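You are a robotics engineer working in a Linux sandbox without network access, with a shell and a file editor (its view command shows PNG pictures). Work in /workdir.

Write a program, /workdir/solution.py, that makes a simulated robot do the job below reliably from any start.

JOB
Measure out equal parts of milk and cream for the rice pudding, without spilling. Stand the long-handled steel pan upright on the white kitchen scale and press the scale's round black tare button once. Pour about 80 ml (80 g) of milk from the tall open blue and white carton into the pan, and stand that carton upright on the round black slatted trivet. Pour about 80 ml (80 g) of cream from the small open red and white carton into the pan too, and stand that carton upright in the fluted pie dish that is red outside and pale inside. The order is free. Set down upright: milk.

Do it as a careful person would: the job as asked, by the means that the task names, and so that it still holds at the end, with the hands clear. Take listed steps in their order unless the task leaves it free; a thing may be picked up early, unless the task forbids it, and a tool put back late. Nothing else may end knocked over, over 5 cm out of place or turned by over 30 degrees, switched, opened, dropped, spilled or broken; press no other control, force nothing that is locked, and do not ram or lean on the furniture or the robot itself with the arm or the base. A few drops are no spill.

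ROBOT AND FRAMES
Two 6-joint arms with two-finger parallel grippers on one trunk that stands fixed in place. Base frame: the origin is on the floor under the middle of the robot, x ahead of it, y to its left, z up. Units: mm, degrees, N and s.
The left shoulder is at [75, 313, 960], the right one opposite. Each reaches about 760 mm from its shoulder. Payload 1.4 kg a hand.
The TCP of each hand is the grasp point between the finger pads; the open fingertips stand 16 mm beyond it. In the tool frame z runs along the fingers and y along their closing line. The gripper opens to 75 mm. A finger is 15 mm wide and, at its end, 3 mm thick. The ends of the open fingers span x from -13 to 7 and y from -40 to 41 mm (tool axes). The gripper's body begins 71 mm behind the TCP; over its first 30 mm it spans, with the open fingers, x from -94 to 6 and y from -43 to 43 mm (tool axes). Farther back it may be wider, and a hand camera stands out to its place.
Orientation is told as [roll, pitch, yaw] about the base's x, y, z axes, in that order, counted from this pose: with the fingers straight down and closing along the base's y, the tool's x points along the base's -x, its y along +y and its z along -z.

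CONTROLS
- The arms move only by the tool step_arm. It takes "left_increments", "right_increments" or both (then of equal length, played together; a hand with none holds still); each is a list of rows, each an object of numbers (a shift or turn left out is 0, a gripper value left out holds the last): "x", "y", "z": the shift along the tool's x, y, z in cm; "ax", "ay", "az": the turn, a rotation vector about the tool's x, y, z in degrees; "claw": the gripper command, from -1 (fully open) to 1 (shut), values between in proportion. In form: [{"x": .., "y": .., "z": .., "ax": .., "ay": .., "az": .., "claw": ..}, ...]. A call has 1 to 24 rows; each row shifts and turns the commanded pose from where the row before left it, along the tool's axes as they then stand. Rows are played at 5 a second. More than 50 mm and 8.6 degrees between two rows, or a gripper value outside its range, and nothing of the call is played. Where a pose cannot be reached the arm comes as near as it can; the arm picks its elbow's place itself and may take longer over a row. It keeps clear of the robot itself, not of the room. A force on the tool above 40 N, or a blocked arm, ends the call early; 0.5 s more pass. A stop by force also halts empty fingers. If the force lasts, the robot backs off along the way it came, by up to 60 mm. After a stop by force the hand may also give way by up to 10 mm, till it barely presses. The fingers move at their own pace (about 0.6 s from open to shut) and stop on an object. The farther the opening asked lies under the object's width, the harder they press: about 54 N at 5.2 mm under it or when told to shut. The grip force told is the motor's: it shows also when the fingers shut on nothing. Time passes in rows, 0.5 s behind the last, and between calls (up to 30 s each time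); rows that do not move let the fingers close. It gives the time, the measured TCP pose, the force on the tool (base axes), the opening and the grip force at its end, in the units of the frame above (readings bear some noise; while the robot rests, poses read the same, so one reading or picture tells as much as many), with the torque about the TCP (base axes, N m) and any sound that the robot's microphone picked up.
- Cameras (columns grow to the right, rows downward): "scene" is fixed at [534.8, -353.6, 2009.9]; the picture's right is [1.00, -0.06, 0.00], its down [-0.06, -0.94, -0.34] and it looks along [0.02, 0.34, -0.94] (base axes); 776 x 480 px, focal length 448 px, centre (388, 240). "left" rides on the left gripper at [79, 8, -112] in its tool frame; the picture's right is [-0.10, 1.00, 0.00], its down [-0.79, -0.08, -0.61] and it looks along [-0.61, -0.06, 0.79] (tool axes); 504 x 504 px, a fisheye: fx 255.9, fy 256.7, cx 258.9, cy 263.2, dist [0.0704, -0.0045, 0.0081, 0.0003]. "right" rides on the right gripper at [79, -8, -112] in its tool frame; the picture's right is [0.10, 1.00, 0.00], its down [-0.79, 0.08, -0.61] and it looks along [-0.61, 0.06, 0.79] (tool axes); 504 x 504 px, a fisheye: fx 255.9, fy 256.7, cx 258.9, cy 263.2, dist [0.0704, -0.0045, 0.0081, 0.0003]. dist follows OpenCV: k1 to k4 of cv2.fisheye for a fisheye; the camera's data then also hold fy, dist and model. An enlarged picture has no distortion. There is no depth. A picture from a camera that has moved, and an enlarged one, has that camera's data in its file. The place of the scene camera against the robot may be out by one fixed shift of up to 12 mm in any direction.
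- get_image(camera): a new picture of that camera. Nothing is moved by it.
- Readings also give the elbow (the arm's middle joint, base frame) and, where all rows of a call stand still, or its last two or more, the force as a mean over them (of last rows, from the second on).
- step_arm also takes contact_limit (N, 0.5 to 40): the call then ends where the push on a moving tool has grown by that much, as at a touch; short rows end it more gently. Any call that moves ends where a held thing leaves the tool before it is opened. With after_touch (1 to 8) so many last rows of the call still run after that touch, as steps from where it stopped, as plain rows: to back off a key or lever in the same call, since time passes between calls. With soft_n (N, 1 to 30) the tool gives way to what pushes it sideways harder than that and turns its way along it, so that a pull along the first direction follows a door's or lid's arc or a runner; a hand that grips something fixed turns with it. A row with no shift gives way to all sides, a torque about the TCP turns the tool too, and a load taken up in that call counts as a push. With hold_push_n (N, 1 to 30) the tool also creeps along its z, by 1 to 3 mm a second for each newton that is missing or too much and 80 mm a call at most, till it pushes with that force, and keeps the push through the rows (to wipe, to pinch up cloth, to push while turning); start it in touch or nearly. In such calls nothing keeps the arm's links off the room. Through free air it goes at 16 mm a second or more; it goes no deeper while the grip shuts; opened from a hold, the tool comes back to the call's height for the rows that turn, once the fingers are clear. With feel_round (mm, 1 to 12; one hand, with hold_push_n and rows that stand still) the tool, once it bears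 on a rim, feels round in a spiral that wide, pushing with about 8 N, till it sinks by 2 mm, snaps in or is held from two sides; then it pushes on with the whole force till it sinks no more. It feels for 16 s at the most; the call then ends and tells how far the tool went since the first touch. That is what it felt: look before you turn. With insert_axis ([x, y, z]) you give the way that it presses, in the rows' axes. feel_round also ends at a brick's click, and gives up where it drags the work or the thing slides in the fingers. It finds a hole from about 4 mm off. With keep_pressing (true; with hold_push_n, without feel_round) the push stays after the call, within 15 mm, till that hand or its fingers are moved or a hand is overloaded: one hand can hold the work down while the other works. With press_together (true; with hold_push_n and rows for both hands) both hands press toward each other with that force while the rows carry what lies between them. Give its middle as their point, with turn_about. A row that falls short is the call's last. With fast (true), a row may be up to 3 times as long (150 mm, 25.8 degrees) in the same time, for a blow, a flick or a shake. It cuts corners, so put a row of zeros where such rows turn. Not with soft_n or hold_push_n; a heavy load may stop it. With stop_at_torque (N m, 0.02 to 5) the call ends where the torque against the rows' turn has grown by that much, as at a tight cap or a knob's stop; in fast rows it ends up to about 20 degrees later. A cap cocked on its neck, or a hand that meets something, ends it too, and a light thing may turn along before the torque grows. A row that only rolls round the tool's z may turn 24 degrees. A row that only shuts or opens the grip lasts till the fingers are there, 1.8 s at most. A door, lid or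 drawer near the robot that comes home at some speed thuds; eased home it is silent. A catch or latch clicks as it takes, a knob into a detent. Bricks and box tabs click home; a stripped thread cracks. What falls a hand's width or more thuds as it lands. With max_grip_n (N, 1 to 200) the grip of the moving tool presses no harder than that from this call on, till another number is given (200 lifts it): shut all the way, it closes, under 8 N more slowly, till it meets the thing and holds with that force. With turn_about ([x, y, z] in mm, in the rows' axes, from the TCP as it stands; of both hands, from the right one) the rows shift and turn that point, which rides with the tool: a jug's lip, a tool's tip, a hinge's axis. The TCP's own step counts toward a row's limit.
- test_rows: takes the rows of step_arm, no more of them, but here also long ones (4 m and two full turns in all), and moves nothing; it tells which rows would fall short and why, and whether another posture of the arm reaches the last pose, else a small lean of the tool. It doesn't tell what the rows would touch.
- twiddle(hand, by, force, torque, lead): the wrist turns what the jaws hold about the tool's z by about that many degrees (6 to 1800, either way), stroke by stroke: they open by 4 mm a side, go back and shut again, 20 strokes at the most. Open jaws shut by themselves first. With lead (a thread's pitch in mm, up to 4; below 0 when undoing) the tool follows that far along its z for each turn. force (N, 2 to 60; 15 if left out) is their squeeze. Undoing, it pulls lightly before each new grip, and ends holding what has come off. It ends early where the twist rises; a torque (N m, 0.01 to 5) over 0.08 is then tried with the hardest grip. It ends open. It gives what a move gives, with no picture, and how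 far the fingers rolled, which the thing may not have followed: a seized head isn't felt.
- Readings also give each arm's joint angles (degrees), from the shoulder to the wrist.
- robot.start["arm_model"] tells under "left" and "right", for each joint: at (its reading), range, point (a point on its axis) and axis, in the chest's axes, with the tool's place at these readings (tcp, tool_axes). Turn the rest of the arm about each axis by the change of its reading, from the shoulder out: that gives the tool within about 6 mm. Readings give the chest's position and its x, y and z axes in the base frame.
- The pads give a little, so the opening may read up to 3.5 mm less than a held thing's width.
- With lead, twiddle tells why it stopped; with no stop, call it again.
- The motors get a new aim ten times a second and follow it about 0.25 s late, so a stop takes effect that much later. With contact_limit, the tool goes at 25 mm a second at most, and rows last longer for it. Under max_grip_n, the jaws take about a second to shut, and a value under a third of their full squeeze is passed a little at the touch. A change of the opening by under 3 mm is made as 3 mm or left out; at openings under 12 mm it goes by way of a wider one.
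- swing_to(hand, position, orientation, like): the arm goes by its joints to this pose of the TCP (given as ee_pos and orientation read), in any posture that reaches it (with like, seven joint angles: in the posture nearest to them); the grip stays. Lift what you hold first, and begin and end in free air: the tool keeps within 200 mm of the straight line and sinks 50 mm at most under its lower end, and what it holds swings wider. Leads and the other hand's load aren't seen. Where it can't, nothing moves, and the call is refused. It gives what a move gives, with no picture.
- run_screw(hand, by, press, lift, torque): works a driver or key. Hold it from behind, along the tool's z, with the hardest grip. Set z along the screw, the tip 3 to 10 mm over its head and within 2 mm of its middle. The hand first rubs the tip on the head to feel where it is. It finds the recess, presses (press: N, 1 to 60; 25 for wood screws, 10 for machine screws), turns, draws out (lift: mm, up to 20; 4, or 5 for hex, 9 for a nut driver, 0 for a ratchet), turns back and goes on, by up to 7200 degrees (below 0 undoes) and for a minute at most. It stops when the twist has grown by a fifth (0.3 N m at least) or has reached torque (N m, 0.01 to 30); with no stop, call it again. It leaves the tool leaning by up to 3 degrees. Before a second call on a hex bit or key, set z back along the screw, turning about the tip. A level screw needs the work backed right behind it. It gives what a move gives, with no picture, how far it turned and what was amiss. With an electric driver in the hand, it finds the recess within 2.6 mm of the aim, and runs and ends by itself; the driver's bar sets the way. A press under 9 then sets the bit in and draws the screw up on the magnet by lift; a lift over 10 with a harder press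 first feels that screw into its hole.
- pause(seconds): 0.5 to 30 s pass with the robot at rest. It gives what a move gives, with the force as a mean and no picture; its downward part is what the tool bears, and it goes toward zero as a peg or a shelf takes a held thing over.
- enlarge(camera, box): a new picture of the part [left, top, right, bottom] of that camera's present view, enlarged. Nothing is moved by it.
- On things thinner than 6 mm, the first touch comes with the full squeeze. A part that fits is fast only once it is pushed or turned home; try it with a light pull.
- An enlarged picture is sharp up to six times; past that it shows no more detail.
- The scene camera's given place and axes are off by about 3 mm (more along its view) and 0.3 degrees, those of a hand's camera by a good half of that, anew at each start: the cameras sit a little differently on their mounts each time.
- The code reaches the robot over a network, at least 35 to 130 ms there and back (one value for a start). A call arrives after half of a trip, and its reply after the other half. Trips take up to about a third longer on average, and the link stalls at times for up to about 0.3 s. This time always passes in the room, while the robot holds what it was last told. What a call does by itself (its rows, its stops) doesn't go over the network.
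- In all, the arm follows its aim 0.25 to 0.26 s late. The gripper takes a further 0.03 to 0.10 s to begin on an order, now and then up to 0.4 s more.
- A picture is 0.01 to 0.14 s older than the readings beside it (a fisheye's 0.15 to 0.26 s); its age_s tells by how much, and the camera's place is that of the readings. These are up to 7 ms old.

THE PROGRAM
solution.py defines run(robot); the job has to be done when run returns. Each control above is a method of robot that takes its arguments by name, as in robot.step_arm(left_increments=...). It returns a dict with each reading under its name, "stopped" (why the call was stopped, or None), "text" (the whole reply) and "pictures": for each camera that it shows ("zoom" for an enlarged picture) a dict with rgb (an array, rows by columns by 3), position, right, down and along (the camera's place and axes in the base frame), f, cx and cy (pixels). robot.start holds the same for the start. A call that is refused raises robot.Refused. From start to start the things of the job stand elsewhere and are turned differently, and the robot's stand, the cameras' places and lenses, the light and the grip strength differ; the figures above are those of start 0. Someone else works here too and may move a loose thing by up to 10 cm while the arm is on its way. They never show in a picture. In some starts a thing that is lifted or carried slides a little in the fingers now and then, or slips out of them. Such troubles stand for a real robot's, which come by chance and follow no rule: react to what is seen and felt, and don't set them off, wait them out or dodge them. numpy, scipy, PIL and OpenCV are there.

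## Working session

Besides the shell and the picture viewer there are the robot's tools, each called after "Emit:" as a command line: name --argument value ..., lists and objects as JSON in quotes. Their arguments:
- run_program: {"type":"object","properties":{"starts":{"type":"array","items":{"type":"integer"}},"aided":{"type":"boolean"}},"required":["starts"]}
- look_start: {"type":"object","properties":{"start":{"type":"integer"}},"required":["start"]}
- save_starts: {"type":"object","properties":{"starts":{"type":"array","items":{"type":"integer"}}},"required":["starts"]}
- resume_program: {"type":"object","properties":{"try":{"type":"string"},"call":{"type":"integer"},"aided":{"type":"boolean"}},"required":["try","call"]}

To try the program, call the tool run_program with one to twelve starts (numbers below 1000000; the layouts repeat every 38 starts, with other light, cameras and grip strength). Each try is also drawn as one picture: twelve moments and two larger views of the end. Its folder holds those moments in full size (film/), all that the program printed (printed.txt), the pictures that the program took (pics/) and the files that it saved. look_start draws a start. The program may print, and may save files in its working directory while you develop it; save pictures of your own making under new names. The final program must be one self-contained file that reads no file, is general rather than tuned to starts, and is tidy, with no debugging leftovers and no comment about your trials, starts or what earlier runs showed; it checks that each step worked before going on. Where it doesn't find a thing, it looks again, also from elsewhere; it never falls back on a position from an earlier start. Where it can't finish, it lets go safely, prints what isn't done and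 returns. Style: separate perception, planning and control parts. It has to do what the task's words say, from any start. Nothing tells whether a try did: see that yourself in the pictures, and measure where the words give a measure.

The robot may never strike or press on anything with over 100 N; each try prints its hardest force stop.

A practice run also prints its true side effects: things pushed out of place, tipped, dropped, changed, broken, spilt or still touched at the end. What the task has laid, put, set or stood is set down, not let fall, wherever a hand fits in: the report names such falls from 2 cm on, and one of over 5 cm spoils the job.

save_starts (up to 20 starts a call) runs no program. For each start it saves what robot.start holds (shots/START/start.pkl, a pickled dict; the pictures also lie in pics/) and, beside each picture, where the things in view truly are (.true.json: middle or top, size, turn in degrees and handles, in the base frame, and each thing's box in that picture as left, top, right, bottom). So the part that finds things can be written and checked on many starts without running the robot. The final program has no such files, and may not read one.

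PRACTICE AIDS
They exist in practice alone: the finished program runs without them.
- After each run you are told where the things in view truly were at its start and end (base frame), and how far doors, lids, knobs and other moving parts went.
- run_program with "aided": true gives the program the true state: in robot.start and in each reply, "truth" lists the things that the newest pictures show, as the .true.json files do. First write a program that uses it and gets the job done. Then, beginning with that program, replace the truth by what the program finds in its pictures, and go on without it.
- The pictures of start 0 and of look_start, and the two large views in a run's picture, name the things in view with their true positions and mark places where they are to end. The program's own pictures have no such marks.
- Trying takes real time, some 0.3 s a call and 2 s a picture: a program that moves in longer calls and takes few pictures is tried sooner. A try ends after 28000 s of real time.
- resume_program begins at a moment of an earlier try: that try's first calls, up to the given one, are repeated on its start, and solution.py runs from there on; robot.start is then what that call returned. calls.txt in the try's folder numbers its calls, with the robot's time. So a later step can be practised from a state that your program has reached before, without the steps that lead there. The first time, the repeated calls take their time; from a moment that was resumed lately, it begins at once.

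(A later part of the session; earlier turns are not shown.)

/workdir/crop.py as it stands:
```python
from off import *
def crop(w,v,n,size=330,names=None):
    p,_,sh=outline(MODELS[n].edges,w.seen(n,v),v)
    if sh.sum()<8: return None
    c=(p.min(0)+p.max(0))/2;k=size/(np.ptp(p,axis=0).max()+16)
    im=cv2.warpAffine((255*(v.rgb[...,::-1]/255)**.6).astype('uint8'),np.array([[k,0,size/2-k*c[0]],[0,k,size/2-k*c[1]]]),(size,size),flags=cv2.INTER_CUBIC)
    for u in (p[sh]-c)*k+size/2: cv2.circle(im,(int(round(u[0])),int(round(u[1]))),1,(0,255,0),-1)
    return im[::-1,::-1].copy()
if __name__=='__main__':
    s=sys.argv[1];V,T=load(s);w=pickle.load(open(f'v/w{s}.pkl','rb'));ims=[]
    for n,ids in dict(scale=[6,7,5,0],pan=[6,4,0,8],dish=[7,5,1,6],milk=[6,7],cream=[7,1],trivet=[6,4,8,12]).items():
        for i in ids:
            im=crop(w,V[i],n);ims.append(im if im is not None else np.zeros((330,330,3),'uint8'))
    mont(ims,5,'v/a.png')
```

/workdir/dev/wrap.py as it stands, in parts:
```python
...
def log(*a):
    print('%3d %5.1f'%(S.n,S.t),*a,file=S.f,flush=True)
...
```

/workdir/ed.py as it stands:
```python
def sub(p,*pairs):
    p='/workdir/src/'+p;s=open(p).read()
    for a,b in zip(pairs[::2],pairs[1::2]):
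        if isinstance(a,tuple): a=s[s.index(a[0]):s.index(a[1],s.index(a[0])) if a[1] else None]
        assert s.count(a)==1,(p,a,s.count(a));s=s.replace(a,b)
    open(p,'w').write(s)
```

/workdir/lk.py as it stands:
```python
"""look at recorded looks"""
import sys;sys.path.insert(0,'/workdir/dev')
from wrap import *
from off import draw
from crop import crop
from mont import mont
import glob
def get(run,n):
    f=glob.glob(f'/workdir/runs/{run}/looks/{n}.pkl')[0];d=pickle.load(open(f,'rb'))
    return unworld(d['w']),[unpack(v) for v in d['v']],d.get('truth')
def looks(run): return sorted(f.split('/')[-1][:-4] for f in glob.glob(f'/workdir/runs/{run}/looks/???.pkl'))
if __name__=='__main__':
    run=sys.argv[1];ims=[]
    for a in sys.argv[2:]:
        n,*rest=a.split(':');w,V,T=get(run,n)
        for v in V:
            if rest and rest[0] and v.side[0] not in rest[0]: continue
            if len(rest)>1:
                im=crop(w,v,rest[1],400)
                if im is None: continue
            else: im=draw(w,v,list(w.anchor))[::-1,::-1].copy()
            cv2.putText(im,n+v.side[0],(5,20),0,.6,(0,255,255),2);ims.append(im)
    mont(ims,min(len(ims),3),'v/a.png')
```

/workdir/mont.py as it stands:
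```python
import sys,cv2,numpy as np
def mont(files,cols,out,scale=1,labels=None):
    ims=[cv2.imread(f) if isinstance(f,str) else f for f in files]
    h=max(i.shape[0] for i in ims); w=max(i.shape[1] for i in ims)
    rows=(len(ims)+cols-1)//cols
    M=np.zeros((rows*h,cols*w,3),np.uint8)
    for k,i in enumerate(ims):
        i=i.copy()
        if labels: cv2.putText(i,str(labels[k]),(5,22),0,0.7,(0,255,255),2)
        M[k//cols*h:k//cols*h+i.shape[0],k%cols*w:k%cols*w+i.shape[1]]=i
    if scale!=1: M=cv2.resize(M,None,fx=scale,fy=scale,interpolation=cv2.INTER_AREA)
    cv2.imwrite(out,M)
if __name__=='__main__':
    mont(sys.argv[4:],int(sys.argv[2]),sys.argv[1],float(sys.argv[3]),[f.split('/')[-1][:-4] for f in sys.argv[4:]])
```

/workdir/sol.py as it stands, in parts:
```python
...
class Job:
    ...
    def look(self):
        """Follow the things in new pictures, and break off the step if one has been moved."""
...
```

Emit:
run_program --starts '[0,1,3,4,7,9,16,17,25,27,30,36]' --aided true

```text
start 0: the program ran to its end; ended at 333 s after 250 calls; force stops 0; side effects: milk carton tipped; spilled 5 ml or g; something was spilt; picture: runs/015_start0/film.png
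truly, at the start (base frame, mm): milk pan middle [488.0, 326.0, 949.0], turned 90.0 degrees; kitchen scale pan top [588.0, -20.0, 918.0], turned -90.0 degrees; kitchen scale tare button middle [484.0, -75.0, 919.0], slid to -0.0 (shut 0.0, open 2.0); milk carton middle [633.0, 146.0, 1016.0], turned -35.0 degrees; trivet middle [616.0, 330.0, 909.0], turned -90.0 degrees; heavy cream carton middle [537.0, -383.0, 966.0], turned 95.0 degrees; pie dish middle [739.0, -264.0, 922.0], turned -93.0 degrees; lid middle [450.0, 650.0, 905.0], turned -90.0 degrees; lid middle [450.0, 750.0, 905.0], turned -90.0 degrees; dish cupboard drawer middle [596.0, -276.0, 779.0], slid to -0.0 (shut 0.0, open 465.0); salt shaker middle [666.0, 606.0, 935.0], turned -90.0 degrees; cinnamon sugar jar middle [694.0, 470.0, 981.0], turned -90.0 degrees; kitchen scale middle [570.0, -20.0, 909.0], turned -90.0 degrees; left pantry cupboard door middle [401.0, 648.0, 510.0], turned to 0.0 degrees (shut 0.0, open 108.0); slow cooker dial middle [703.0, 350.0, 943.0], turned to 0.0 degrees (shut 0.0, open 180.0); mixing bowl middle [711.0, 726.0, 974.0], turned -90.0 degrees
truly, at the end (base frame, mm): milk pan middle [635.0, -82.0, 967.0], turned -53.0 degrees; kitchen scale pan top [588.0, -20.0, 918.0], turned -90.0 degrees; kitchen scale tare button middle [484.0, -75.0, 919.0], slid to -0.0 (shut 0.0, open 2.0); milk carton middle [750.0, 62.0, 934.0], turned 152.0 degrees; trivet middle [616.0, 330.0, 909.0], turned -90.0 degrees; heavy cream carton middle [537.0, -383.0, 966.0], turned 95.0 degrees; pie dish middle [739.0, -264.0, 922.0], turned -93.0 degrees
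truly, parts that move: kitchen scale tare button slides from 0 (shut) to 2 (open) mm: -0 at the start, -0 to 2 on the way, -0 at the end; dish cupboard drawer slides from 0 (shut) to 465 (open) mm: -0 at the start, -0 to -0 on the way, -0 at the end; left pantry cupboard door turns from 0 (shut) to 108 (open) degrees: 0 at the start, 0 to 0 on the way, 0 at the end; slow cooker dial turns from 0 (shut) to 180 (open) degrees: 0 at the start, 0 to 0 on the way, 0 at the end
Stopped: the milk is not found standing upright.
Not done: the milk is not on the trivet; the cream is not on the dish; 0 g of milk are measured out, not 80 g; 0 g of cream are measured out, not 80 g.

start 1: the program ran to its end; ended at 482 s after 484 calls; force stops 0; side effects: none; picture: runs/015_start1/film.png
truly, at the start (base frame, mm): milk pan middle [483.0, 325.0, 949.0], turned 90.0 degrees; kitchen scale pan top [588.0, -20.0, 918.0], turned -90.0 degrees; kitchen scale tare button middle [484.0, -75.0, 919.0], slid to -0.0 (shut 0.0, open 2.0); milk carton middle [615.0, 172.0, 1016.0], turned 162.0 degrees; trivet middle [615.0, 330.0, 909.0], turned -90.0 degrees; heavy cream carton middle [436.0, -201.0, 966.0], turned 108.0 degrees; pie dish middle [696.0, -294.0, 922.0], turned -103.0 degrees; lid middle [450.0, 750.0, 905.0], turned -90.0 degrees; dish cupboard drawer middle [596.0, -276.0, 779.0], slid to -0.0 (shut 0.0, open 465.0); kitchen scale middle [570.0, -20.0, 909.0], turned -90.0 degrees; left pantry cupboard door middle [401.0, 648.0, 510.0], turned to 0.0 degrees (shut 0.0, open 108.0); cinnamon sugar jar middle [694.0, 470.0, 981.0], turned -90.0 degrees; mixing bowl middle [711.0, 726.0, 974.0], turned -90.0 degrees; mesh strainer middle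 [670.0, 759.0, 1018.0], turned -38.0 degrees
truly, at the end (base frame, mm): milk pan middle [665.0, -22.0, 967.0], turned 0.0 degrees; kitchen scale tare button middle [484.0, -75.0, 919.0], slid to -0.0 (shut 0.0, open 2.0); milk carton middle [621.0, 336.0, 1034.0], turned 169.0 degrees; trivet middle [615.0, 330.0, 909.0], turned -90.0 degrees; heavy cream carton middle [670.0, -277.0, 973.0], turned 54.0 degrees; pie dish middle [696.0, -294.0, 922.0], turned -103.0 degrees
truly, parts that move: kitchen scale tare button slides from 0 (shut) to 2 (open) mm: -0 at the start, -0 to 1.3 on the way, -0 at the end; dish cupboard drawer slides from 0 (shut) to 465 (open) mm: -0 at the start, -0 to -0 on the way, -0 at the end; left pantry cupboard door turns from 0 (shut) to 108 (open) degrees: 0 at the start, 0 to 0 on the way, 0 at the end; slow cooker dial turns from 0 (shut) to 180 (open) degrees: 0 at the start, 0 to 0 on the way, 0 at the end
Done: 84 g of milk and 80 g of cream are in the pan.

start 3: the program ran to its end; ended at 454 s after 481 calls; force stops 0; side effects: none; picture: runs/015_start3/film.png
truly, at the start (base frame, mm): milk pan middle [433.0, 275.0, 949.0], turned 90.0 degrees; kitchen scale pan top [538.0, -70.0, 918.0], turned -90.0 degrees; kitchen scale tare button middle [434.0, -125.0, 919.0], slid to -0.0 (shut 0.0, open 2.0); milk carton middle [573.0, 73.0, 1016.0], turned -71.0 degrees; trivet middle [565.0, 280.0, 909.0], turned -90.0 degrees; heavy cream carton middle [392.0, -242.0, 966.0], turned 20.0 degrees; pie dish middle [690.0, -330.0, 922.0], turned 172.0 degrees; lid middle [400.0, 600.0, 905.0], turned -90.0 degrees; slow cooker dial middle [653.0, 300.0, 943.0], turned to 0.0 degrees (shut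 0.0, open 180.0); cinnamon sugar jar middle [644.0, 420.0, 981.0], turned -90.0 degrees; salt shaker middle [616.0, 556.0, 935.0], turned -90.0 degrees; dish cupboard drawer middle [546.0, -326.0, 779.0], slid to -0.0 (shut 0.0, open 465.0); lid middle [400.0, 700.0, 905.0], turned -90.0 degrees; kitchen scale middle [520.0, -70.0, 909.0], turned -90.0 degrees; wooden spoon middle [752.0, 360.0, 1042.0], turned -5.0 degrees
truly, at the end (base frame, mm): milk pan middle [613.0, -73.0, 967.0], turned 1.0 degrees; kitchen scale pan top [538.0, -70.0, 918.0], turned -90.0 degrees; kitchen scale tare button middle [434.0, -125.0, 919.0], slid to -0.0 (shut 0.0, open 2.0); milk carton middle [569.0, 283.0, 1034.0], turned -70.0 degrees; trivet middle [565.0, 280.0, 909.0], turned -90.0 degrees; heavy cream carton middle [678.0, -323.0, 973.0], turned -27.0 degrees; pie dish middle [690.0, -330.0, 922.0], turned 172.0 degrees; kitchen scale middle [520.0, -70.0, 909.0], turned -90.0 degrees; slow cooker dial middle [653.0, 300.0, 943.0], turned to 0.0 degrees (shut 0.0, open 180.0); cinnamon sugar jar middle [644.0, 420.0, 981.0], turned -90.0 degrees; lid middle [400.0, 600.0, 905.0], turned -90.0 degrees
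truly, parts that move: kitchen scale tare button slides from 0 (shut) to 2 (open) mm: -0 at the start, -0 to 2 on the way, -0 at the end; slow cooker dial turns from 0 (shut) to 180 (open) degrees: 0 at the start, 0 to 0 on the way, 0 at the end; dish cupboard drawer slides from 0 (shut) to 465 (open) mm: -0 at the start, -0 to -0 on the way, -0 at the end; dial turns from 0 (shut) to 355 (open) degrees: 0 at the start, 0 to 0 on the way, 0 at the end
Done: 83 g of milk and 79 g of cream are in the pan.

start 4: the program ran to its end; ended at 492 s after 484 calls; force stops 0; side effects: none; picture: runs/015_start4/film.png
truly, at the start (base frame, mm): milk pan middle [483.0, 125.0, 949.0], turned 90.0 degrees; kitchen scale pan top [588.0, -220.0, 918.0], turned -90.0 degrees; kitchen scale tare button middle [484.0, -275.0, 919.0], slid to -0.0 (shut 0.0, open 2.0); milk carton middle [621.0, -64.0, 1016.0], turned 13.0 degrees; trivet middle [615.0, 130.0, 909.0], turned -90.0 degrees; heavy cream carton middle [460.0, -391.0, 966.0], turned 166.0 degrees; pie dish middle [735.0, -462.0, 922.0], turned 86.0 degrees; lid middle [450.0, 450.0, 905.0], turned -90.0 degrees; kitchen scale middle [570.0, -220.0, 909.0], turned -90.0 degrees; lid middle [450.0, 550.0, 905.0], turned -90.0 degrees; dish cupboard drawer middle [596.0, -476.0, 779.0], slid to -0.0 (shut 0.0, open 465.0); salt shaker middle [666.0, 406.0, 935.0], turned -90.0 degrees; cinnamon sugar jar middle [694.0, 270.0, 981.0], turned -90.0 degrees; left pantry cupboard door middle [401.0, 448.0, 510.0], turned to 0.0 degrees (shut 0.0, open 108.0); slow cooker dial middle [703.0, 150.0, 943.0], turned to 0.0 degrees (shut 0.0, open 180.0)
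truly, at the end (base frame, mm): milk pan middle [662.0, -204.0, 967.0], turned 13.0 degrees; kitchen scale tare button middle [484.0, -275.0, 919.0], slid to -0.0 (shut 0.0, open 2.0); milk carton middle [628.0, 135.0, 1034.0], turned -16.0 degrees; trivet middle [615.0, 130.0, 909.0], turned -90.0 degrees; heavy cream carton middle [700.0, -452.0, 973.0], turned 167.0 degrees; pie dish middle [735.0, -462.0, 922.0], turned 85.0 degrees; lid middle [450.0, 450.0, 905.0], turned -90.0 degrees; kitchen scale middle [570.0, -220.0, 909.0], turned -90.0 degrees; lid middle [450.0, 550.0, 905.0], turned -90.0 degrees
truly, parts that move: kitchen scale tare button slides from 0 (shut) to 2 (open) mm: -0 at the start, -0 to 2 on the way, -0 at the end; dish cupboard drawer slides from 0 (shut) to 465 (open) mm: -0 at the start, -0 to -0 on the way, -0 at the end; left pantry cupboard door turns from 0 (shut) to 108 (open) degrees: 0 at the start, 0 to 0 on the way, 0 at the end; slow cooker dial turns from 0 (shut) to 180 (open) degrees: 0 at the start, 0 to 0 on the way, 0 at the end
Done: 81 g of milk and 81 g of cream are in the pan.

start 7: the program ran to its end; ended at 138 s after 100 calls; force stops 0; side effects: none; picture: runs/015_start7/film.png
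truly, at the start (base frame, mm): milk pan middle [532.0, 365.0, 949.0], turned 88.0 degrees; kitchen scale pan top [688.0, -20.0, 918.0], turned -90.0 degrees; kitchen scale tare button middle [584.0, -75.0, 919.0], slid to -0.0 (shut 0.0, open 2.0); milk carton middle [628.0, 127.0, 1016.0], turned -157.0 degrees; trivet middle [715.0, 330.0, 909.0], turned -90.0 degrees; heavy cream carton middle [525.0, -182.0, 966.0], turned -172.0 degrees; pie dish middle [740.0, -309.0, 922.0], turned -87.0 degrees; lid middle [550.0, 650.0, 905.0], turned -90.0 degrees; lid middle [550.0, 750.0, 905.0], turned -90.0 degrees; dish cupboard drawer middle [696.0, -276.0, 779.0], slid to -0.0 (shut 0.0, open 465.0); kitchen scale middle [670.0, -20.0, 909.0], turned -90.0 degrees; left pantry cupboard door middle [501.0, 648.0, 510.0], turned to 0.0 degrees (shut 0.0, open 108.0)
truly, at the end (base frame, mm): milk pan middle [596.0, 29.0, 967.0], turned 141.0 degrees; kitchen scale pan top [688.0, -20.0, 918.0], turned -90.0 degrees; kitchen scale tare button middle [584.0, -75.0, 919.0], slid to -0.0 (shut 0.0, open 2.0); milk carton middle [628.0, 127.0, 1016.0], turned -157.0 degrees; trivet middle [715.0, 330.0, 909.0], turned -90.0 degrees; heavy cream carton middle [525.0, -182.0, 966.0], turned -172.0 degrees; pie dish middle [740.0, -309.0, 922.0], turned -87.0 degrees
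truly, parts that move: kitchen scale tare button slides from 0 (shut) to 2 (open) mm: -0 at the start, -0 to -0 on the way, -0 at the end; dish cupboard drawer slides from 0 (shut) to 465 (open) mm: -0 at the start, -0 to -0 on the way, -0 at the end; left pantry cupboard door turns from 0 (shut) to 108 (open) degrees: 0 at the start, 0 to 0 on the way, 0 at the end; slow cooker dial turns from 0 (shut) to 180 (open) degrees: 0 at the start, 0 to 0 on the way, 0 at the end
Stopped: the tare button is out of reach.
Not done: the milk is not on the trivet; the cream is not on the dish; the scale is not tared; 0 g of milk are measured out, not 80 g; 0 g of cream are measured out, not 80 g.

start 9: the program ran to its end; ended at 478 s after 485 calls; force stops 0; side effects: none; picture: runs/015_start9/film.png
truly, at the start (base frame, mm): milk pan middle [483.0, 325.0, 949.0], turned 90.0 degrees; kitchen scale pan top [588.0, -20.0, 918.0], turned -90.0 degrees; kitchen scale tare button middle [484.0, -75.0, 919.0], slid to -0.0 (shut 0.0, open 2.0); milk carton middle [646.0, 140.0, 1016.0], turned -172.0 degrees; trivet middle [615.0, 330.0, 909.0], turned -90.0 degrees; heavy cream carton middle [472.0, -341.0, 966.0], turned -95.0 degrees; pie dish middle [746.0, -279.0, 922.0], turned 84.0 degrees; lid middle [450.0, 750.0, 905.0], turned -90.0 degrees; dish cupboard drawer middle [596.0, -276.0, 779.0], slid to -0.0 (shut 0.0, open 465.0); salt shaker middle [666.0, 606.0, 935.0], turned -90.0 degrees; kitchen scale middle [570.0, -20.0, 909.0], turned -90.0 degrees; cinnamon sugar jar middle [694.0, 470.0, 981.0], turned -90.0 degrees; left pantry cupboard door middle [401.0, 648.0, 510.0], turned to 0.0 degrees (shut 0.0, open 108.0); slow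 cooker dial middle [703.0, 350.0, 943.0], turned to 0.0 degrees (shut 0.0, open 180.0); mixing bowl middle [711.0, 726.0, 974.0], turned -90.0 degrees; mesh strainer middle [670.0, 759.0, 1018.0], turned -38.0 degrees
truly, at the end (base frame, mm): milk pan middle [663.0, -15.0, 967.0], turned 6.0 degrees; kitchen scale pan top [588.0, -20.0, 918.0], turned -90.0 degrees; kitchen scale tare button middle [484.0, -75.0, 919.0], slid to -0.0 (shut 0.0, open 2.0); milk carton middle [622.0, 339.0, 1034.0], turned 173.0 degrees; trivet middle [615.0, 330.0, 909.0], turned -90.0 degrees; heavy cream carton middle [716.0, -290.0, 973.0], turned -63.0 degrees; pie dish middle [746.0, -279.0, 922.0], turned 84.0 degrees
truly, parts that move: kitchen scale tare button slides from 0 (shut) to 2 (open) mm: -0 at the start, -0 to 2 on the way, -0 at the end; dish cupboard drawer slides from 0 (shut) to 465 (open) mm: -0 at the start, -0 to -0 on the way, -0 at the end; left pantry cupboard door turns from 0 (shut) to 108 (open) degrees: 0 at the start, 0 to 0 on the way, 0 at the end; slow cooker dial turns from 0 (shut) to 180 (open) degrees: 0 at the start, 0 to 0 on the way, 0 at the end
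Done: 83 g of milk and 79 g of cream are in the pan.

start 16: the program ran to its end; ended at 248 s after 175 calls; force stops 0; side effects: none; picture: runs/015_start16/film.png
truly, at the start (base frame, mm): milk pan middle [483.0, 375.0, 949.0], turned 90.0 degrees; kitchen scale pan top [588.0, 30.0, 918.0], turned -90.0 degrees; kitchen scale tare button middle [484.0, -25.0, 919.0], slid to -0.0 (shut 0.0, open 2.0); milk carton middle [629.0, 226.0, 1016.0], turned 71.0 degrees; trivet middle [615.0, 380.0, 909.0], turned -90.0 degrees; heavy cream carton middle [420.0, -229.0, 966.0], turned 163.0 degrees; pie dish middle [671.0, -202.0, 922.0], turned 3.0 degrees; lid middle [450.0, 700.0, 905.0], turned -90.0 degrees; lid middle [450.0, 800.0, 905.0], turned -90.0 degrees; dish cupboard drawer middle [596.0, -226.0, 779.0], slid to -0.0 (shut 0.0, open 465.0); salt shaker middle [666.0, 656.0, 935.0], turned -90.0 degrees; left pantry cupboard door middle [401.0, 698.0, 510.0], turned to 0.0 degrees (shut 0.0, open 108.0); cinnamon sugar jar middle [694.0, 520.0, 981.0], turned -90.0 degrees
truly, at the end (base frame, mm): milk pan middle [477.0, 32.0, 967.0], turned -177.0 degrees; kitchen scale tare button middle [484.0, -25.0, 919.0], slid to -0.0 (shut 0.0, open 2.0); milk carton middle [629.0, 226.0, 1016.0], turned 71.0 degrees; trivet middle [615.0, 380.0, 909.0], turned -90.0 degrees; heavy cream carton middle [420.0, -229.0, 966.0], turned 163.0 degrees; pie dish middle [671.0, -202.0, 922.0], turned 3.0 degrees; kitchen scale middle [570.0, 30.0, 909.0], turned -90.0 degrees
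truly, parts that move: kitchen scale tare button slides from 0 (shut) to 2 (open) mm: -0 at the start, -0 to -0 on the way, -0 at the end; dish cupboard drawer slides from 0 (shut) to 465 (open) mm: -0 at the start, -0 to -0 on the way, -0 at the end; left pantry cupboard door turns from 0 (shut) to 108 (open) degrees: 0 at the start, 0 to 0 on the way, 0 at the end; slow cooker dial turns from 0 (shut) to 180 (open) degrees: 0 at the start, 0 to 0 on the way, 0 at the end
Stopped: the tare button is out of reach.
Not done: the milk is not on the trivet; the cream is not on the dish; the scale is not tared; 0 g of milk are measured out, not 80 g; 0 g of cream are measured out, not 80 g.

start 17: the program ran to its end; ended at 486 s after 490 calls; force stops 0; side effects: none; picture: runs/015_start17/film.png
truly, at the start (base frame, mm): milk pan middle [483.0, 325.0, 949.0], turned 90.0 degrees; kitchen scale pan top [588.0, -20.0, 918.0], turned -90.0 degrees; kitchen scale tare button middle [484.0, -75.0, 919.0], slid to -0.0 (shut 0.0, open 2.0); milk carton middle [613.0, 120.0, 1016.0], turned 0.0 degrees; trivet middle [615.0, 330.0, 909.0], turned -90.0 degrees; heavy cream carton middle [390.0, -205.0, 966.0], turned 139.0 degrees; pie dish middle [750.0, -292.0, 922.0], turned -175.0 degrees; lid middle [450.0, 650.0, 905.0], turned -90.0 degrees; lid middle [450.0, 750.0, 905.0], turned -90.0 degrees; dish cupboard drawer middle [596.0, -276.0, 779.0], slid to -0.0 (shut 0.0, open 465.0); salt shaker middle [666.0, 606.0, 935.0], turned -90.0 degrees; cinnamon sugar jar middle [694.0, 470.0, 981.0], turned -90.0 degrees; left pantry cupboard door middle [401.0, 648.0, 510.0], turned to 0.0 degrees (shut 0.0, open 108.0); slow cooker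 dial middle [703.0, 350.0, 943.0], turned to 0.0 degrees (shut 0.0, open 180.0); kitchen scale middle [570.0, -20.0, 909.0], turned -90.0 degrees; mixing bowl middle [711.0, 726.0, 974.0], turned -90.0 degrees
truly, at the end (base frame, mm): milk pan middle [660.0, -11.0, 967.0], turned 9.0 degrees; kitchen scale tare button middle [484.0, -75.0, 919.0], slid to -0.0 (shut 0.0, open 2.0); milk carton middle [622.0, 338.0, 1034.0], turned -30.0 degrees; trivet middle [615.0, 330.0, 909.0], turned -90.0 degrees; heavy cream carton middle [717.0, -298.0, 973.0], turned 102.0 degrees; pie dish middle [750.0, -292.0, 922.0], turned -175.0 degrees
truly, parts that move: kitchen scale tare button slides from 0 (shut) to 2 (open) mm: -0 at the start, -0 to 2 on the way, -0 at the end; dish cupboard drawer slides from 0 (shut) to 465 (open) mm: -0 at the start, -0 to -0 on the way, -0 at the end; left pantry cupboard door turns from 0 (shut) to 108 (open) degrees: 0 at the start, 0 to 0 on the way, 0 at the end; slow cooker dial turns from 0 (shut) to 180 (open) degrees: 0 at the start, 0 to 0 on the way, 0 at the end
Done: 84 g of milk and 81 g of cream are in the pan.

start 25: the program ran to its end; ended at 575 s after 558 calls; force stops 0; side effects: none; picture: runs/015_start25/film.png
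truly, at the start (base frame, mm): milk pan middle [583.0, 325.0, 949.0], turned 90.0 degrees; kitchen scale pan top [688.0, -20.0, 918.0], turned -90.0 degrees; kitchen scale tare button middle [584.0, -75.0, 919.0], slid to -0.0 (shut 0.0, open 2.0); milk carton middle [738.0, 153.0, 1016.0], turned -102.0 degrees; trivet middle [715.0, 330.0, 909.0], turned -90.0 degrees; heavy cream carton middle [574.0, -173.0, 966.0], turned -107.0 degrees; pie dish middle [833.0, -305.0, 922.0], turned 78.0 degrees; lid middle [550.0, 750.0, 905.0], turned -90.0 degrees; dish cupboard drawer middle [696.0, -276.0, 779.0], slid to -0.0 (shut 0.0, open 465.0); kitchen scale middle [670.0, -20.0, 909.0], turned -90.0 degrees; left pantry cupboard door middle [501.0, 648.0, 510.0], turned to 0.0 degrees (shut 0.0, open 108.0)
truly, at the end (base frame, mm): milk pan middle [739.0, 3.0, 967.0], turned 10.0 degrees; kitchen scale tare button middle [584.0, -75.0, 919.0], slid to -0.0 (shut 0.0, open 2.0); milk carton middle [718.0, 342.0, 1034.0], turned -85.0 degrees; trivet middle [715.0, 330.0, 909.0], turned -90.0 degrees; heavy cream carton middle [788.0, -287.0, 973.0], turned 167.0 degrees; pie dish middle [833.0, -305.0, 922.0], turned 78.0 degrees
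truly, parts that move: kitchen scale tare button slides from 0 (shut) to 2 (open) mm: -0 at the start, -0 to 2 on the way, -0 at the end; dish cupboard drawer slides from 0 (shut) to 465 (open) mm: -0 at the start, -0 to -0 on the way, -0 at the end; left pantry cupboard door turns from 0 (shut) to 108 (open) degrees: 0 at the start, 0 to 0 on the way, 0 at the end; slow cooker dial turns from 0 (shut) to 180 (open) degrees: 0 at the start, 0 to 0 on the way, 0 at the end
Done: 81 g of milk and 80 g of cream are in the pan.

start 27: the program ran to its end; ended at 112 s after 88 calls; force stops 0; side effects: milk pan is still touched; picture: runs/015_start27/film.png
truly, at the start (base frame, mm): milk pan middle [362.0, 325.0, 949.0], turned 90.0 degrees; kitchen scale pan top [538.0, -20.0, 918.0], turned -90.0 degrees; kitchen scale tare button middle [434.0, -75.0, 919.0], slid to -0.0 (shut 0.0, open 2.0); milk carton middle [499.0, 179.0, 1016.0], turned -171.0 degrees; trivet middle [565.0, 330.0, 909.0], turned -90.0 degrees; heavy cream carton middle [413.0, -225.0, 966.0], turned -26.0 degrees; pie dish middle [637.0, -312.0, 922.0], turned 0.0 degrees; slow cooker dial middle [653.0, 350.0, 943.0], turned to 0.0 degrees (shut 0.0, open 180.0); cinnamon sugar jar middle [644.0, 470.0, 981.0], turned -90.0 degrees; lid middle [400.0, 650.0, 905.0], turned -90.0 degrees; kitchen scale middle [520.0, -20.0, 909.0], turned -90.0 degrees; dish cupboard drawer middle [546.0, -276.0, 779.0], slid to -0.0 (shut 0.0, open 465.0); salt shaker middle [616.0, 606.0, 935.0], turned -90.0 degrees
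truly, at the end (base frame, mm): milk pan middle [365.0, -26.0, 1056.0], turned 65.0 degrees; kitchen scale pan top [538.0, -20.0, 918.0], turned -90.0 degrees; kitchen scale tare button middle [434.0, -75.0, 919.0], slid to -0.0 (shut 0.0, open 2.0); milk carton middle [499.0, 179.0, 1016.0], turned -171.0 degrees; trivet middle [565.0, 330.0, 909.0], turned -90.0 degrees; heavy cream carton middle [413.0, -225.0, 966.0], turned -26.0 degrees; pie dish middle [637.0, -312.0, 922.0], turned 0.0 degrees; kitchen scale middle [520.0, -20.0, 909.0], turned -90.0 degrees; dish cupboard drawer middle [546.0, -276.0, 779.0], slid to -0.0 (shut 0.0, open 465.0)
truly, parts that move: kitchen scale tare button slides from 0 (shut) to 2 (open) mm: -0 at the start, -0 to -0 on the way, -0 at the end; slow cooker dial turns from 0 (shut) to 180 (open) degrees: 0 at the start, 0 to 0 on the way, 0 at the end; dish cupboard drawer slides from 0 (shut) to 465 (open) mm: -0 at the start, -0 to -0 on the way, -0 at the end
~~^^^^^^^^^^
  File "/workdir/sol.py", line 1543, in look
    self.seen |= {name for name in MODELS if name in set(world.anchor) - self.seen and track(world, name, self.views)}
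                                                                                       ~~~~~^^^^^^^^^^^^^^^^^^^^^^^^^
  File "/workdir/sol.py", line 752, in track
    moved, new_quality = best_fit(world, name, views, poses)
                         ~~~~~~~~^^^^^^^^^^^^^^^^^^^^^^^^^^^
  File "/workdir/sol.py", line 730, in best_fit
    return max(fits, key=lambda fit: fit[1])
ValueError: max() iterable argument is empty

start 30: the program ran to its end; ended at 201 s after 148 calls; force stops 0; side effects: none; picture: runs/015_start30/film.png
truly, at the start (base frame, mm): milk pan middle [583.0, 325.0, 949.0], turned 90.0 degrees; kitchen scale pan top [688.0, -20.0, 918.0], turned -90.0 degrees; kitchen scale tare button middle [584.0, -75.0, 919.0], slid to -0.0 (shut 0.0, open 2.0); milk carton middle [706.0, 186.0, 1016.0], turned 86.0 degrees; trivet middle [715.0, 330.0, 909.0], turned -90.0 degrees; heavy cream carton middle [519.0, -202.0, 966.0], turned 52.0 degrees; pie dish middle [792.0, -293.0, 922.0], turned 17.0 degrees; lid middle [550.0, 750.0, 905.0], turned -90.0 degrees; dish cupboard drawer middle [696.0, -276.0, 779.0], slid to -0.0 (shut 0.0, open 465.0); kitchen scale middle [670.0, -20.0, 909.0], turned -90.0 degrees; left pantry cupboard door middle [501.0, 648.0, 510.0], turned to 0.0 degrees (shut 0.0, open 108.0)
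truly, at the end (base frame, mm): milk pan middle [750.0, -8.0, 967.0], turned 6.0 degrees; kitchen scale tare button middle [584.0, -75.0, 919.0], slid to -0.0 (shut 0.0, open 2.0); milk carton middle [706.0, 186.0, 1016.0], turned 86.0 degrees; trivet middle [715.0, 330.0, 909.0], turned -90.0 degrees; heavy cream carton middle [519.0, -202.0, 966.0], turned 52.0 degrees; pie dish middle [792.0, -293.0, 922.0], turned 17.0 degrees
truly, parts that move: kitchen scale tare button slides from 0 (shut) to 2 (open) mm: -0 at the start, -0 to 0.1 on the way, -0 at the end; dish cupboard drawer slides from 0 (shut) to 465 (open) mm: -0 at the start, -0 to -0 on the way, -0 at the end; left pantry cupboard door turns from 0 (shut) to 108 (open) degrees: 0 at the start, 0 to 0 on the way, 0 at the end; slow cooker dial turns from 0 (shut) to 180 (open) degrees: 0 at the start, 0 to 0 on the way, 0 at the end
Stopped: the tare button is out of reach.
Not done: the milk is not on the trivet; the cream is not on the dish; the scale is not tared; 0 g of milk are measured out, not 80 g; 0 g of cream are measured out, not 80 g.

start 36: the program ran to its end; ended at 557 s after 547 calls; force stops 0; side effects: none; picture: runs/015_start36/film.png
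truly, at the start (base frame, mm): milk pan middle [433.0, 325.0, 949.0], turned 90.0 degrees; kitchen scale pan top [538.0, -20.0, 918.0], turned -90.0 degrees; kitchen scale tare button middle [434.0, -75.0, 919.0], slid to -0.0 (shut 0.0, open 2.0); milk carton middle [595.0, 164.0, 1016.0], turned -168.0 degrees; trivet middle [565.0, 330.0, 909.0], turned -90.0 degrees; heavy cream carton middle [336.0, -190.0, 966.0], turned 14.0 degrees; pie dish middle [693.0, -297.0, 922.0], turned -178.0 degrees; lid middle [400.0, 650.0, 905.0], turned -90.0 degrees; lid middle [400.0, 750.0, 905.0], turned -90.0 degrees; salt shaker middle [616.0, 606.0, 935.0], turned -90.0 degrees; cinnamon sugar jar middle [644.0, 470.0, 981.0], turned -90.0 degrees; slow cooker dial middle [653.0, 350.0, 943.0], turned to 0.0 degrees (shut 0.0, open 180.0); dish cupboard drawer middle [546.0, -276.0, 779.0], slid to -0.0 (shut 0.0, open 465.0)
truly, at the end (base frame, mm): milk pan middle [607.0, -14.0, 967.0], turned 8.0 degrees; kitchen scale tare button middle [434.0, -75.0, 919.0], slid to -0.0 (shut 0.0, open 2.0); milk carton middle [574.0, 342.0, 1034.0], turned 172.0 degrees; trivet middle [565.0, 330.0, 909.0], turned -90.0 degrees; heavy cream carton middle [665.0, -280.0, 973.0], turned -37.0 degrees; pie dish middle [693.0, -297.0, 922.0], turned -178.0 degrees; kitchen scale middle [520.0, -20.0, 909.0], turned -90.0 degrees; slow cooker dial middle [653.0, 350.0, 943.0], turned to 0.0 degrees (shut 0.0, open 180.0)
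truly, parts that move: kitchen scale tare button slides from 0 (shut) to 2 (open) mm: -0 at the start, -0 to 2 on the way, -0 at the end; slow cooker dial turns from 0 (shut) to 180 (open) degrees: 0 at the start, 0 to 0 on the way, 0 at the end; dish cupboard drawer slides from 0 (shut) to 465 (open) mm: -0 at the start, -0 to -0 on the way, -0 at the end
Done: 83 g of milk and 81 g of cream are in the pan.
```

```bash
cd /workdir; awk 'NR%8==1' v/mon.txt | tr '\n' ';'; echo
cat > lg.sh <<'EOF'
#!/bin/bash
# lg.sh run from to : brief log
awk -v a=${2:-0} -v b=${3:-9999} '$1>=a && $1<=b' /workdir/runs/$1/log.txt | grep -v -e '  tilt ' -e ' gap left\| gap right' | sed -e 's/ cpu[0-9.]*$//' -e 's/  */ /g' -e 's/\. / /g' -e 's/\[ /[/g' -e 's/ -\?0 -\?0 -\?0 \?\]/]/g' | cut -c1-${W:-230}
EOF
chmod +x lg.sh; ./lg.sh 015_start0 30 250 | grep -v trim
```

```text
 32 35.0 survey sca 1201:96/81/96/81 dis 745:101 mil 892:86/87 cre 412:89/91 pan 914:66 tri 946:61/41
 32 35.0 left [-0 0.8 -0.4 6.9 -1.7 0.9 17.7 0.3 -9.9]
 32 35.0 right [0.4 0.3 0 0.3 2 -2.4 -13.4 0.9 4.1]
 32 35.0 scale[559 -23 900|-1 l0.0][570 -20 900|0 l0.0] dish[727 -269 900|-0 l0.1][739 -264 900|-93 l0.0] milk[625 142 900|55 l0.1][633 146 900|-35 l0.0] cream[524 -386 900|5 l0.0][537 -383 900|95 l0.0]
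 32 35.0 !!! Lost pan
 32 35.0 FIND pan
 32 35.0 route left (293 257 1159|-13 55 -3) (530 302 1121|-36 42 -0)
 36 60.0 look sca 171:97 dis 95:100 mil 133:90 cre 79:102 
 36 60.0 found pan 90:74/43/31
 36 60.0 TAKE pan
 36 60.0 grip 2.7 left (-63 -5 61|-80 27 11)
 36 60.0 PARK right
 37 64.0 route left (529 301 1121|-36 42 -0) (488 195 1043|17 27 11)
 41 69.0 look sca 131:103 dis 74:112 mil 126:84 cre 49:96 pan 118:56/78/60 Dmil[-3.1 0.8 -0 0 -0 0.4] Dl[0.2 0.9 1.5]
 46 73.8 !!! Setback the pan has been moved
 46 73.8 look sca 131:98 dis 74:112 mil 114:103 cre 49:99 pan 117:49/95 Dpan[-7 7.9 -0.1 0 -0 80.4]
 46 73.8 TAKE pan
 46 73.8 grip 5.2 left (-52 36 61|-120 27 11)
 46 73.8 PARK right
 46 73.8 route left (487 195 1003|17 27 11) (518 210 1043|58 27 11)
 50 80.3 look sca 86:101 dis 57:112 mil 100:108 cre 49:101 pan 96:61/70/45/37 Dmil[-2 2 0.1 0 -0 0.2]
 56 86.3 look sca 86:101 dis 56:114 mil 96:82 cre 49:99 pan 123:69/70/44 Dmil[2 -1.6 0 0 -0 0.7] Dpan[-2.3 1.2 -0 0 0 -0.4] Dl[-1.3 0.8 1.7]
 62 91.2 look sca 86:101 dis 56:113 mil 98:97 cre 49:97 pan 120:82 Dmil[2.6 -1.5 -0.1 0 0 0.7] Dpan[-2.3 -0 0 0 0 -0.1]
 69 99.0 bear left off [-3.2 3.2 -2 ] F3.8
 76 105.1 look sca 86:100 dis 56:112 mil 103:100 cre 49:104 pan 72:91 Dpan[1.6 4.1 -4.3 1.2 1.5 1.3] held[470 242 943|178 l1.9] F4.7 gap7.0 true tilt 2
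 76 105.1 PARK right
 76 105.1 LEAVE pan scale [577 -23 918|34 l0.0]
 76 105.1 route left (522 207 1006|57 27 11) (398 -128 1006|-57 26 13) (428 -105 1009|-81 27 11) (513 -26 1008|-86 26 13)
 80 112.6 look sca 187:63/61/63/70/70/51/42 dis 119:61/61 mil 56:87 cre 62:104 pan 80:91 Dl[-1.1 0.9 -3.2] held[457 105 941|121 l1.9] F4.7 gap7.0 true tilt 1
 84 119.1 look sca 19:67 dis 56:112 mil 27:44/52 cre 49:99 pan 100:72/44/49/28/47/67/40/53/65/59 Dpan[-0.6 1.2 -3.4 0.5 0.8 -1.3] Dl[-1.3 -0.2 -1.7] held[450 -94 947|63 l0.9] F4.7 gap6.2 true tilt 2
 88 125.6 look sca 58:89 dis 56:95 mil 12:36 cre 49:101 pan 109:89 Dpan[-2.6 -2.2 -1.2 -0.2 1.3 -1.1] held[491 -98 950|38 l2.1] F4.7 gap6.2 true tilt 2
 92 129.6 look sca 135:97 dis 56:112 mil 18:28 cre 49:98 pan 83:104 held[583 -25 955|33 l1.1] F4.7 gap6.2 true tilt 0
 95 133.9 STOPPED stopped in row 2 (left hand): the arm was blocked; the commanded pose is now the measured one time: 133.9
 95 133.9 !!! Setback a move was stopped: stopped in row 2 (left hand): the arm was blocked; the commanded pose is now the measured one
 95 133.9 PARK right
 95 133.9 LEAVE pan scale [577 -22 918|28 l0.1]
 95 133.9 route left (507 -21 987|-83 29 11) (514 -19 1010|-89 26 15)
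 99 136.6 look sca 144:97 dis 56:112 mil 17:26 cre 49:98 pan 80:119 held[595 -31 981|27 l6.9] F4.2 gap6.2 true tilt 7
105 141.3 look sca 135:100 dis 56:112 mil 14:14 cre 49:104 pan 86:94 held[579 -25 943|27 l1.0] F1.7 gap6.2 true tilt 1
108 146.8 bear left off [1.9 -2 0.6] F-0.3
114 153.2 look sca 125:97 dis 99:104 mil 21:24/36 cre 83:99 pan 109:86 Dcre[-1.1 0.5 0.1 0 -0 -1.8] Dpan[4.4 1.6 -0.2 -0 -0 -1.4]
114 153.2 TARE
114 153.2 PARK left
114 153.2 route left (516 -22 1039|-89 26 15) (288 258 1159|-11 56 -2)
118 157.8 look sca 164:105 dis 88:107 mil 144:27/47/50/48 cre 82:101 pan 158:91 Dl[0.7 -1.7 2.2]
122 162.7 look sca 135:103 dis 90:111 mil 95:26/71/72 cre 81:99 pan 122:102 
124 167.8 route right (287 -262 1185|8 49 -5) (466 -79 1007|30 55 0)
128 171.0 look sca 155:104 dis 105:111 mil 127:25/51/37 cre 91:101 pan 135:91 
132 175.2 look sca 178:103 dis 81:105 mil 97:25/50/50 cre 27:101 pan 130:77/83 
133 175.2 weigh 389
139 181.6 look sca 175:97 dis 70:106 mil 89:26/55/55 cre 28:93 pan 108:92 
145 186.9 look sca 173:98 dis 70:107 mil 86:24/59/66 cre 24:88 pan 94:97 
148 191.2 SOUND heard: click
148 191.2 bear right off [-0.4 -1.4 -0.2] F-2.5
149 192.2 bear right off [-0.5 -1.7 0.8] F0.0
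154 199.8 !!! Setback the pan has been moved
154 199.8 look sca 178:107 dis 85:102 mil 97:24/57/62/45 cre 28:103 pan 129:75/90 Dpan[0.3 -0.8 -0.1 -0 0 -79.9]
154 199.8 TARE
154 199.8 PARK left
154 199.8 route right (465 -79 1007|30 55 0) (466 -81 1007|30 55 0)
158 203.2 look sca 177:106 dis 71:104 mil 97:22/61/55/44 cre 28:98 pan 164:91 
159 203.2 weigh 0
160 203.2 weigh 0
160 203.2 !!! Lost trivet
160 203.2 FIND trivet
160 203.2 route left (289 257 1161|-12 56 -2) (530 302 1121|-36 42 -0)
164 208.5 look sca 179:109 dis 69:103 mil 119:19/36/45 cre 26:73/31 pan 179:90 Dl[-1.3 -0.7 0.8]
164 208.5 found tri 155:108
164 208.5 TAKE milk
164 208.5 grip 7.5 left (0 4 115|-90 6 0)
164 208.5 PARK right
164 208.5 route right (466 -80 1007|30 55 -0) (287 -262 1185|7 49 -5)
168 214.4 look sca 155:110 dis 86:108 mil 148:25/36/44 cre 89:104 pan 161:94 tri 144:130 Dcre[1.4 -2 -0 -0 -0 0.9]
172 218.7 look sca 136:108 dis 71:106 mil 138:21/34/37 cre 79:102 pan 157:103 tri 136:134 
173 221.7 route left (527 302 1123|-36 42 0) (535 198 1026|-33 6 0)
178 228.7 look sca 101:102 dis 56:112 mil 128:43/43/44 cre 75:96 pan 127:82 tri 53:101 Dl[-1.6 0.6 -3.4]
178 228.7 !!! Lost milk
178 228.7 FIND milk
178 228.7 route left (534 199 1022|-33 6 0) (544 151 1053|-12 11 0) (555 127 1111|12 32 -0)
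182 233.7 look sca 87:104 dis 51:114 mil 119:20/19/43/50/49 cre 48:95 pan 136:97 tri 36:121 Dl[-0.3 1.5 -0.1]
186 239.8 look sca 80:103 dis 69:113 mil 128:20/42/35 cre 48:99 pan 122:100 tri 105:114 Dtri[-2.1 1.1 0]
186 239.8 route left (555 127 1110|12 32 0) (540 167 1129|-31 32 0) (546 228 1150|-48 32 0)
190 245.6 look sca 99:103 dis 91:112 mil 117:26/43/43/39 cre 88:99 pan 177:90 tri 45:122 
194 249.7 look sca 133:107 dis 77:113 mil 129:22/41/41 cre 80:100 pan 169:96 tri 45:133 
194 249.7 route left (546 228 1150|-48 32 0) (506 167 1107|-12 50 -0)
198 255.5 look sca 142:106 dis 97:112 mil 145:20/58/58/58 cre 48:103 pan 181:103 tri 141:127 
198 255.5 route left (506 168 1107|-12 50 0) (569 356 1121|-23 42 -0)
202 261.7 look sca 82:106 dis 67:108 mil 149:27/49/49 cre 48:97 pan 142:102 tri 135:132 
202 261.7 route left (569 355 1122|-23 42 0) (512 290 1079|-12 60 -0)
206 267.2 look sca 130:109 dis 82:113 mil 104:20/60/60/59 cre 48:100 pan 166:106 tri 206:117 Dtri[1.8 -1.2 -0]
206 267.2 route left (512 291 1080|-12 60 0) (526 265 1121|24 42 0)
210 273.5 look sca 70:100 dis 51:112 mil 143:20/36/40/40 cre 48:93 pan 74:97 tri 170:129 
210 273.5 route right (286 -262 1186|7 49 -5) (553 -204 1121|-11 42 0)
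214 280.4 look sca 22:114 dis 84:89 mil 95:19/31 cre 34:101 pan 78:106 tri 125:128 Ddis[3.6 0.9 -0]
214 280.4 route right (554 -205 1120|-11 42 -0) (523 -280 1121|0 42 0)
218 285.8 look sca 30:110 dis 84:104 mil 95:20/27 cre 48:100 pan 83:78/75/44 tri 125:127 
218 285.8 route right (522 -279 1121|0 42 0) (530 -302 1121|36 42 0)
222 292.2 look sca 85:112 dis 91:100 mil 140:22/38/36 cre 19:91 pan 101:95 tri 155:124 
222 292.2 route left (527 264 1121|24 42 -0) (469 43 1111|-85 32 0)
226 298.8 look sca 179:114 dis 127:105 mil 143:24/33/33 cre 58:88 pan 205:101 tri 56:89 Dtri[-2 1 -0.1]
230 303.9 look sca 135:108 dis 136:103 mil 45:35/29/29/29/29 cre 57:104 pan 190:92 tri 30:97 Dl[0.9 0.6 -1.3]
230 303.9 route left (469 43 1110|-85 32 -0) (500 44 1069|-36 50 -0)
234 311.1 look sca 189:111 dis 130:101 mil 128:33/52/53/48 cre 62:98 pan 219:105 tri 30:83 Dl[-0.1 -0.6 -1.5]
234 311.1 route left (500 43 1067|-36 50 -0) (487 15 1069|-12 50 -0)
238 316.7 look sca 180:111 dis 143:102 mil 145:27/33 cre 58:97 pan 221:104 tri 57:90 Dl[0 -1.2 -1.2]
238 316.7 LET_GO
238 316.7 PARK left
238 316.7 route left (487 14 1067|-12 50 -0) (287 258 1160|-11 56 -2)
242 322.6 look sca 178:112 dis 128:103 mil 117:31/28/27/42 cre 60:100 pan 191:101 tri 139:74/93 Dtri[5.3 0.7 -0 0 -0.1 0 ] Dl[-0.1 -1.5 1.6]
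246 327.1 look sca 149:111 dis 121:97 mil 113:36/52/49/48 cre 52:97 pan 165:102 tri 112:96 Dtri[0.2 -2.9 0] Dl[1.1 0.2 1.2]
246 327.1 PARK right
246 327.1 route right (531 -302 1120|36 42 -0) (288 -261 1186|8 48 -5)
250 332.5 look sca 135:107 dis 82:113 mil 114:24/58/52/40 cre 80:101 pan 138:100 tri 128:109 
250 332.5 END cpu 87 {}awk: fatal: cannot open file `v/mon.txt' for reading: No such file or directory
```

```bash
cd /workdir; pkill mon.sh; python lk.py 015_start0 036 041 046
```

```text
(no output)
```

View /workdir/v/a.png

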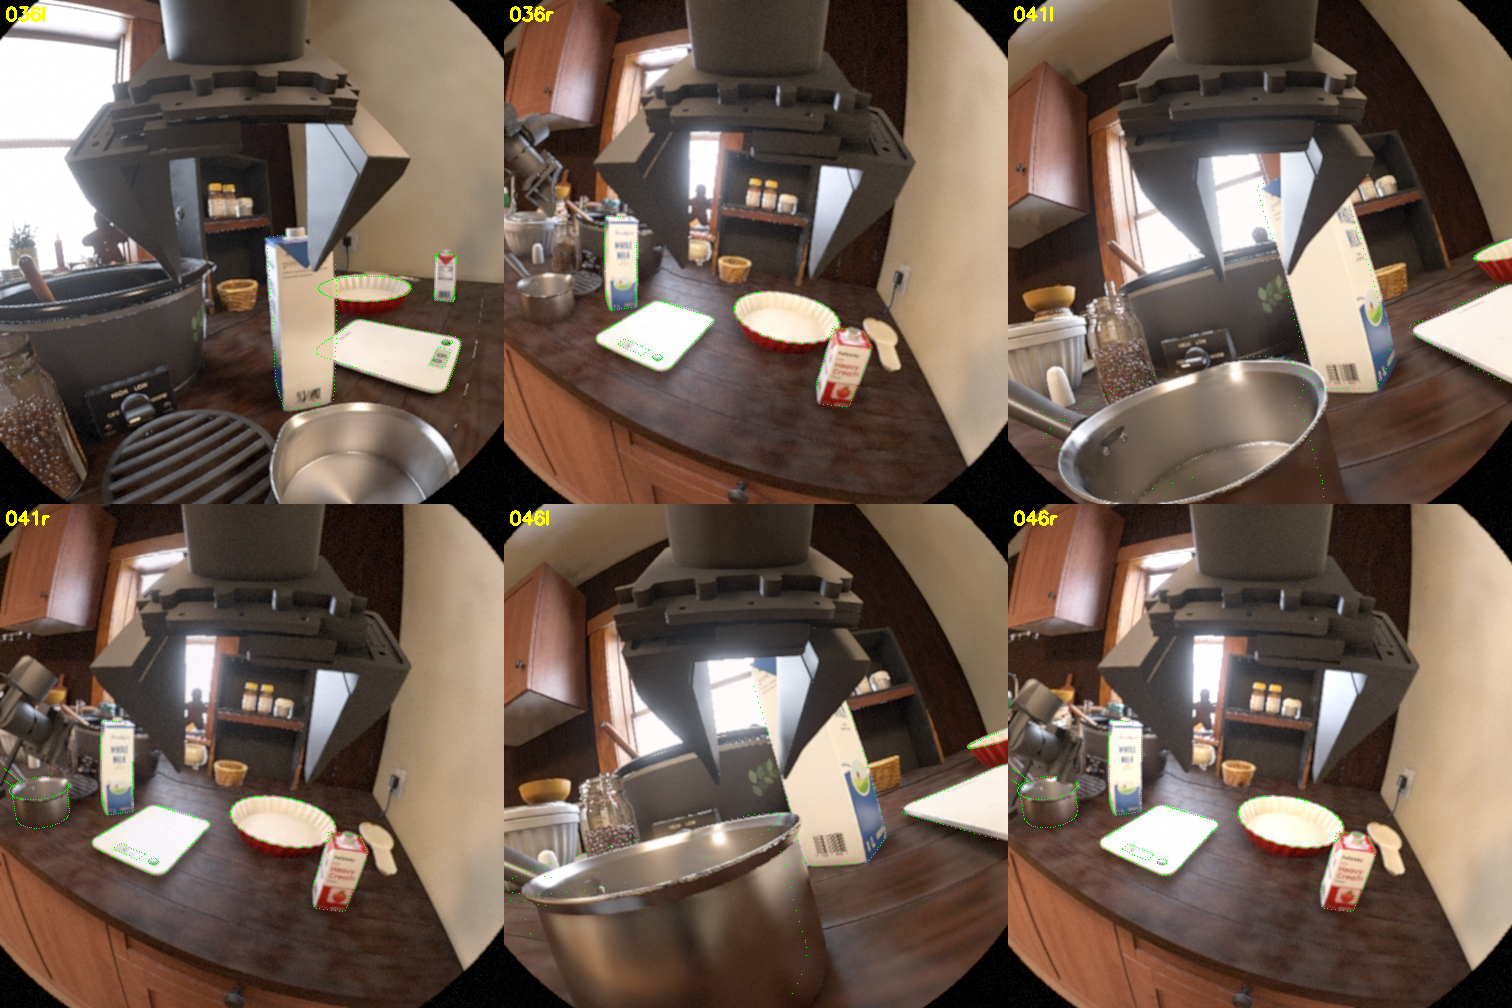

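```bash
cd /workdir; for s in 0 1 3 4 7 9 16 17 25 27 30 36; do echo "== $s $(grep -m1 survey runs/015_start$s/log.txt | cut -c18-)"; grep -e '!!!' runs/015_start$s/log.txt | awk '{$2="";$3="";printf "%s;",$0}' | sed 's/Setback//g;s/has been//g;s/the //g;s/  */ /g' | cut -c1-400; echo; done
```

```text
== 0  sca 1201:96/81/96/81 dis 745:101 mil 892:86/87 cre 412:89/91 pan 914:66 tri 946:61/41
32 Lost pan;46 pan moved;95 a move was stopped: stopped in row 2 (left hand): arm was blocked; commanded pose is now measured one;154 pan moved;160 Lost trivet;178 Lost milk;

== 1  sca 1128:106/89 dis 788:109 mil 901:90 cre 444:82/83 pan 786:76 tri 421:90/82

== 3  sca 1148:103/84 dis 754:109 mil 973:101/101 cre 379:98 pan 766:86 tri 597:111/84
317 milk moved;

== 4  sca 556:44/36/39/33/43/36/38/33 dis 605:107 mil 901:94/94/93 cre 270:95/96 pan 1055:88 tri 539:103/31
31 Lost scale;294 Lost trivet;

== 7  sca 968:85/83 dis 737:106 mil 928:99/99/99 cre 574:92 pan 864:106 tri 508:103/43/69/55

== 9  sca 1090:107/89 dis 735:111 mil 906:102/102 cre 387:97/98 pan 768:90 tri 497:100

== 16  sca 1177:107/90/107/89 dis 829:108 mil 879:95/96/96 cre 396:100/100 pan 713:84 tri 425:104/37/44
78 scale moved;

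== 17  sca 1189:102/85/102/86 dis 727:110 mil 914:102/102/102 cre 382:93/92 pan 911:91 tri 490:109

== 25  sca 1113:103/92/48/41/48/41 dis 644:110 mil 759:99/99 cre 575:101/102 pan 985:90 tri 357:106
522 Lost cream;530 milk moved;

== 27  sca 1158:108/88/108/88 dis 794:105 mil 923:96/96 cre 420:96 pan 432:89 tri 781:83

== 30  sca 626:46/39/51/39/39/38/44/35 dis 689:109 mil 799:87/87/87 cre 513:98/98 pan 902:79 tri 299:110/95/33
31 Lost scale;139 scale moved;148 milk moved;

== 36  sca 1126:106/86/105/86 dis 764:106 mil 956:102/101/89 cre 270:90/57 pan 670:84 tri 559:99/88/66
89 pan moved;
```

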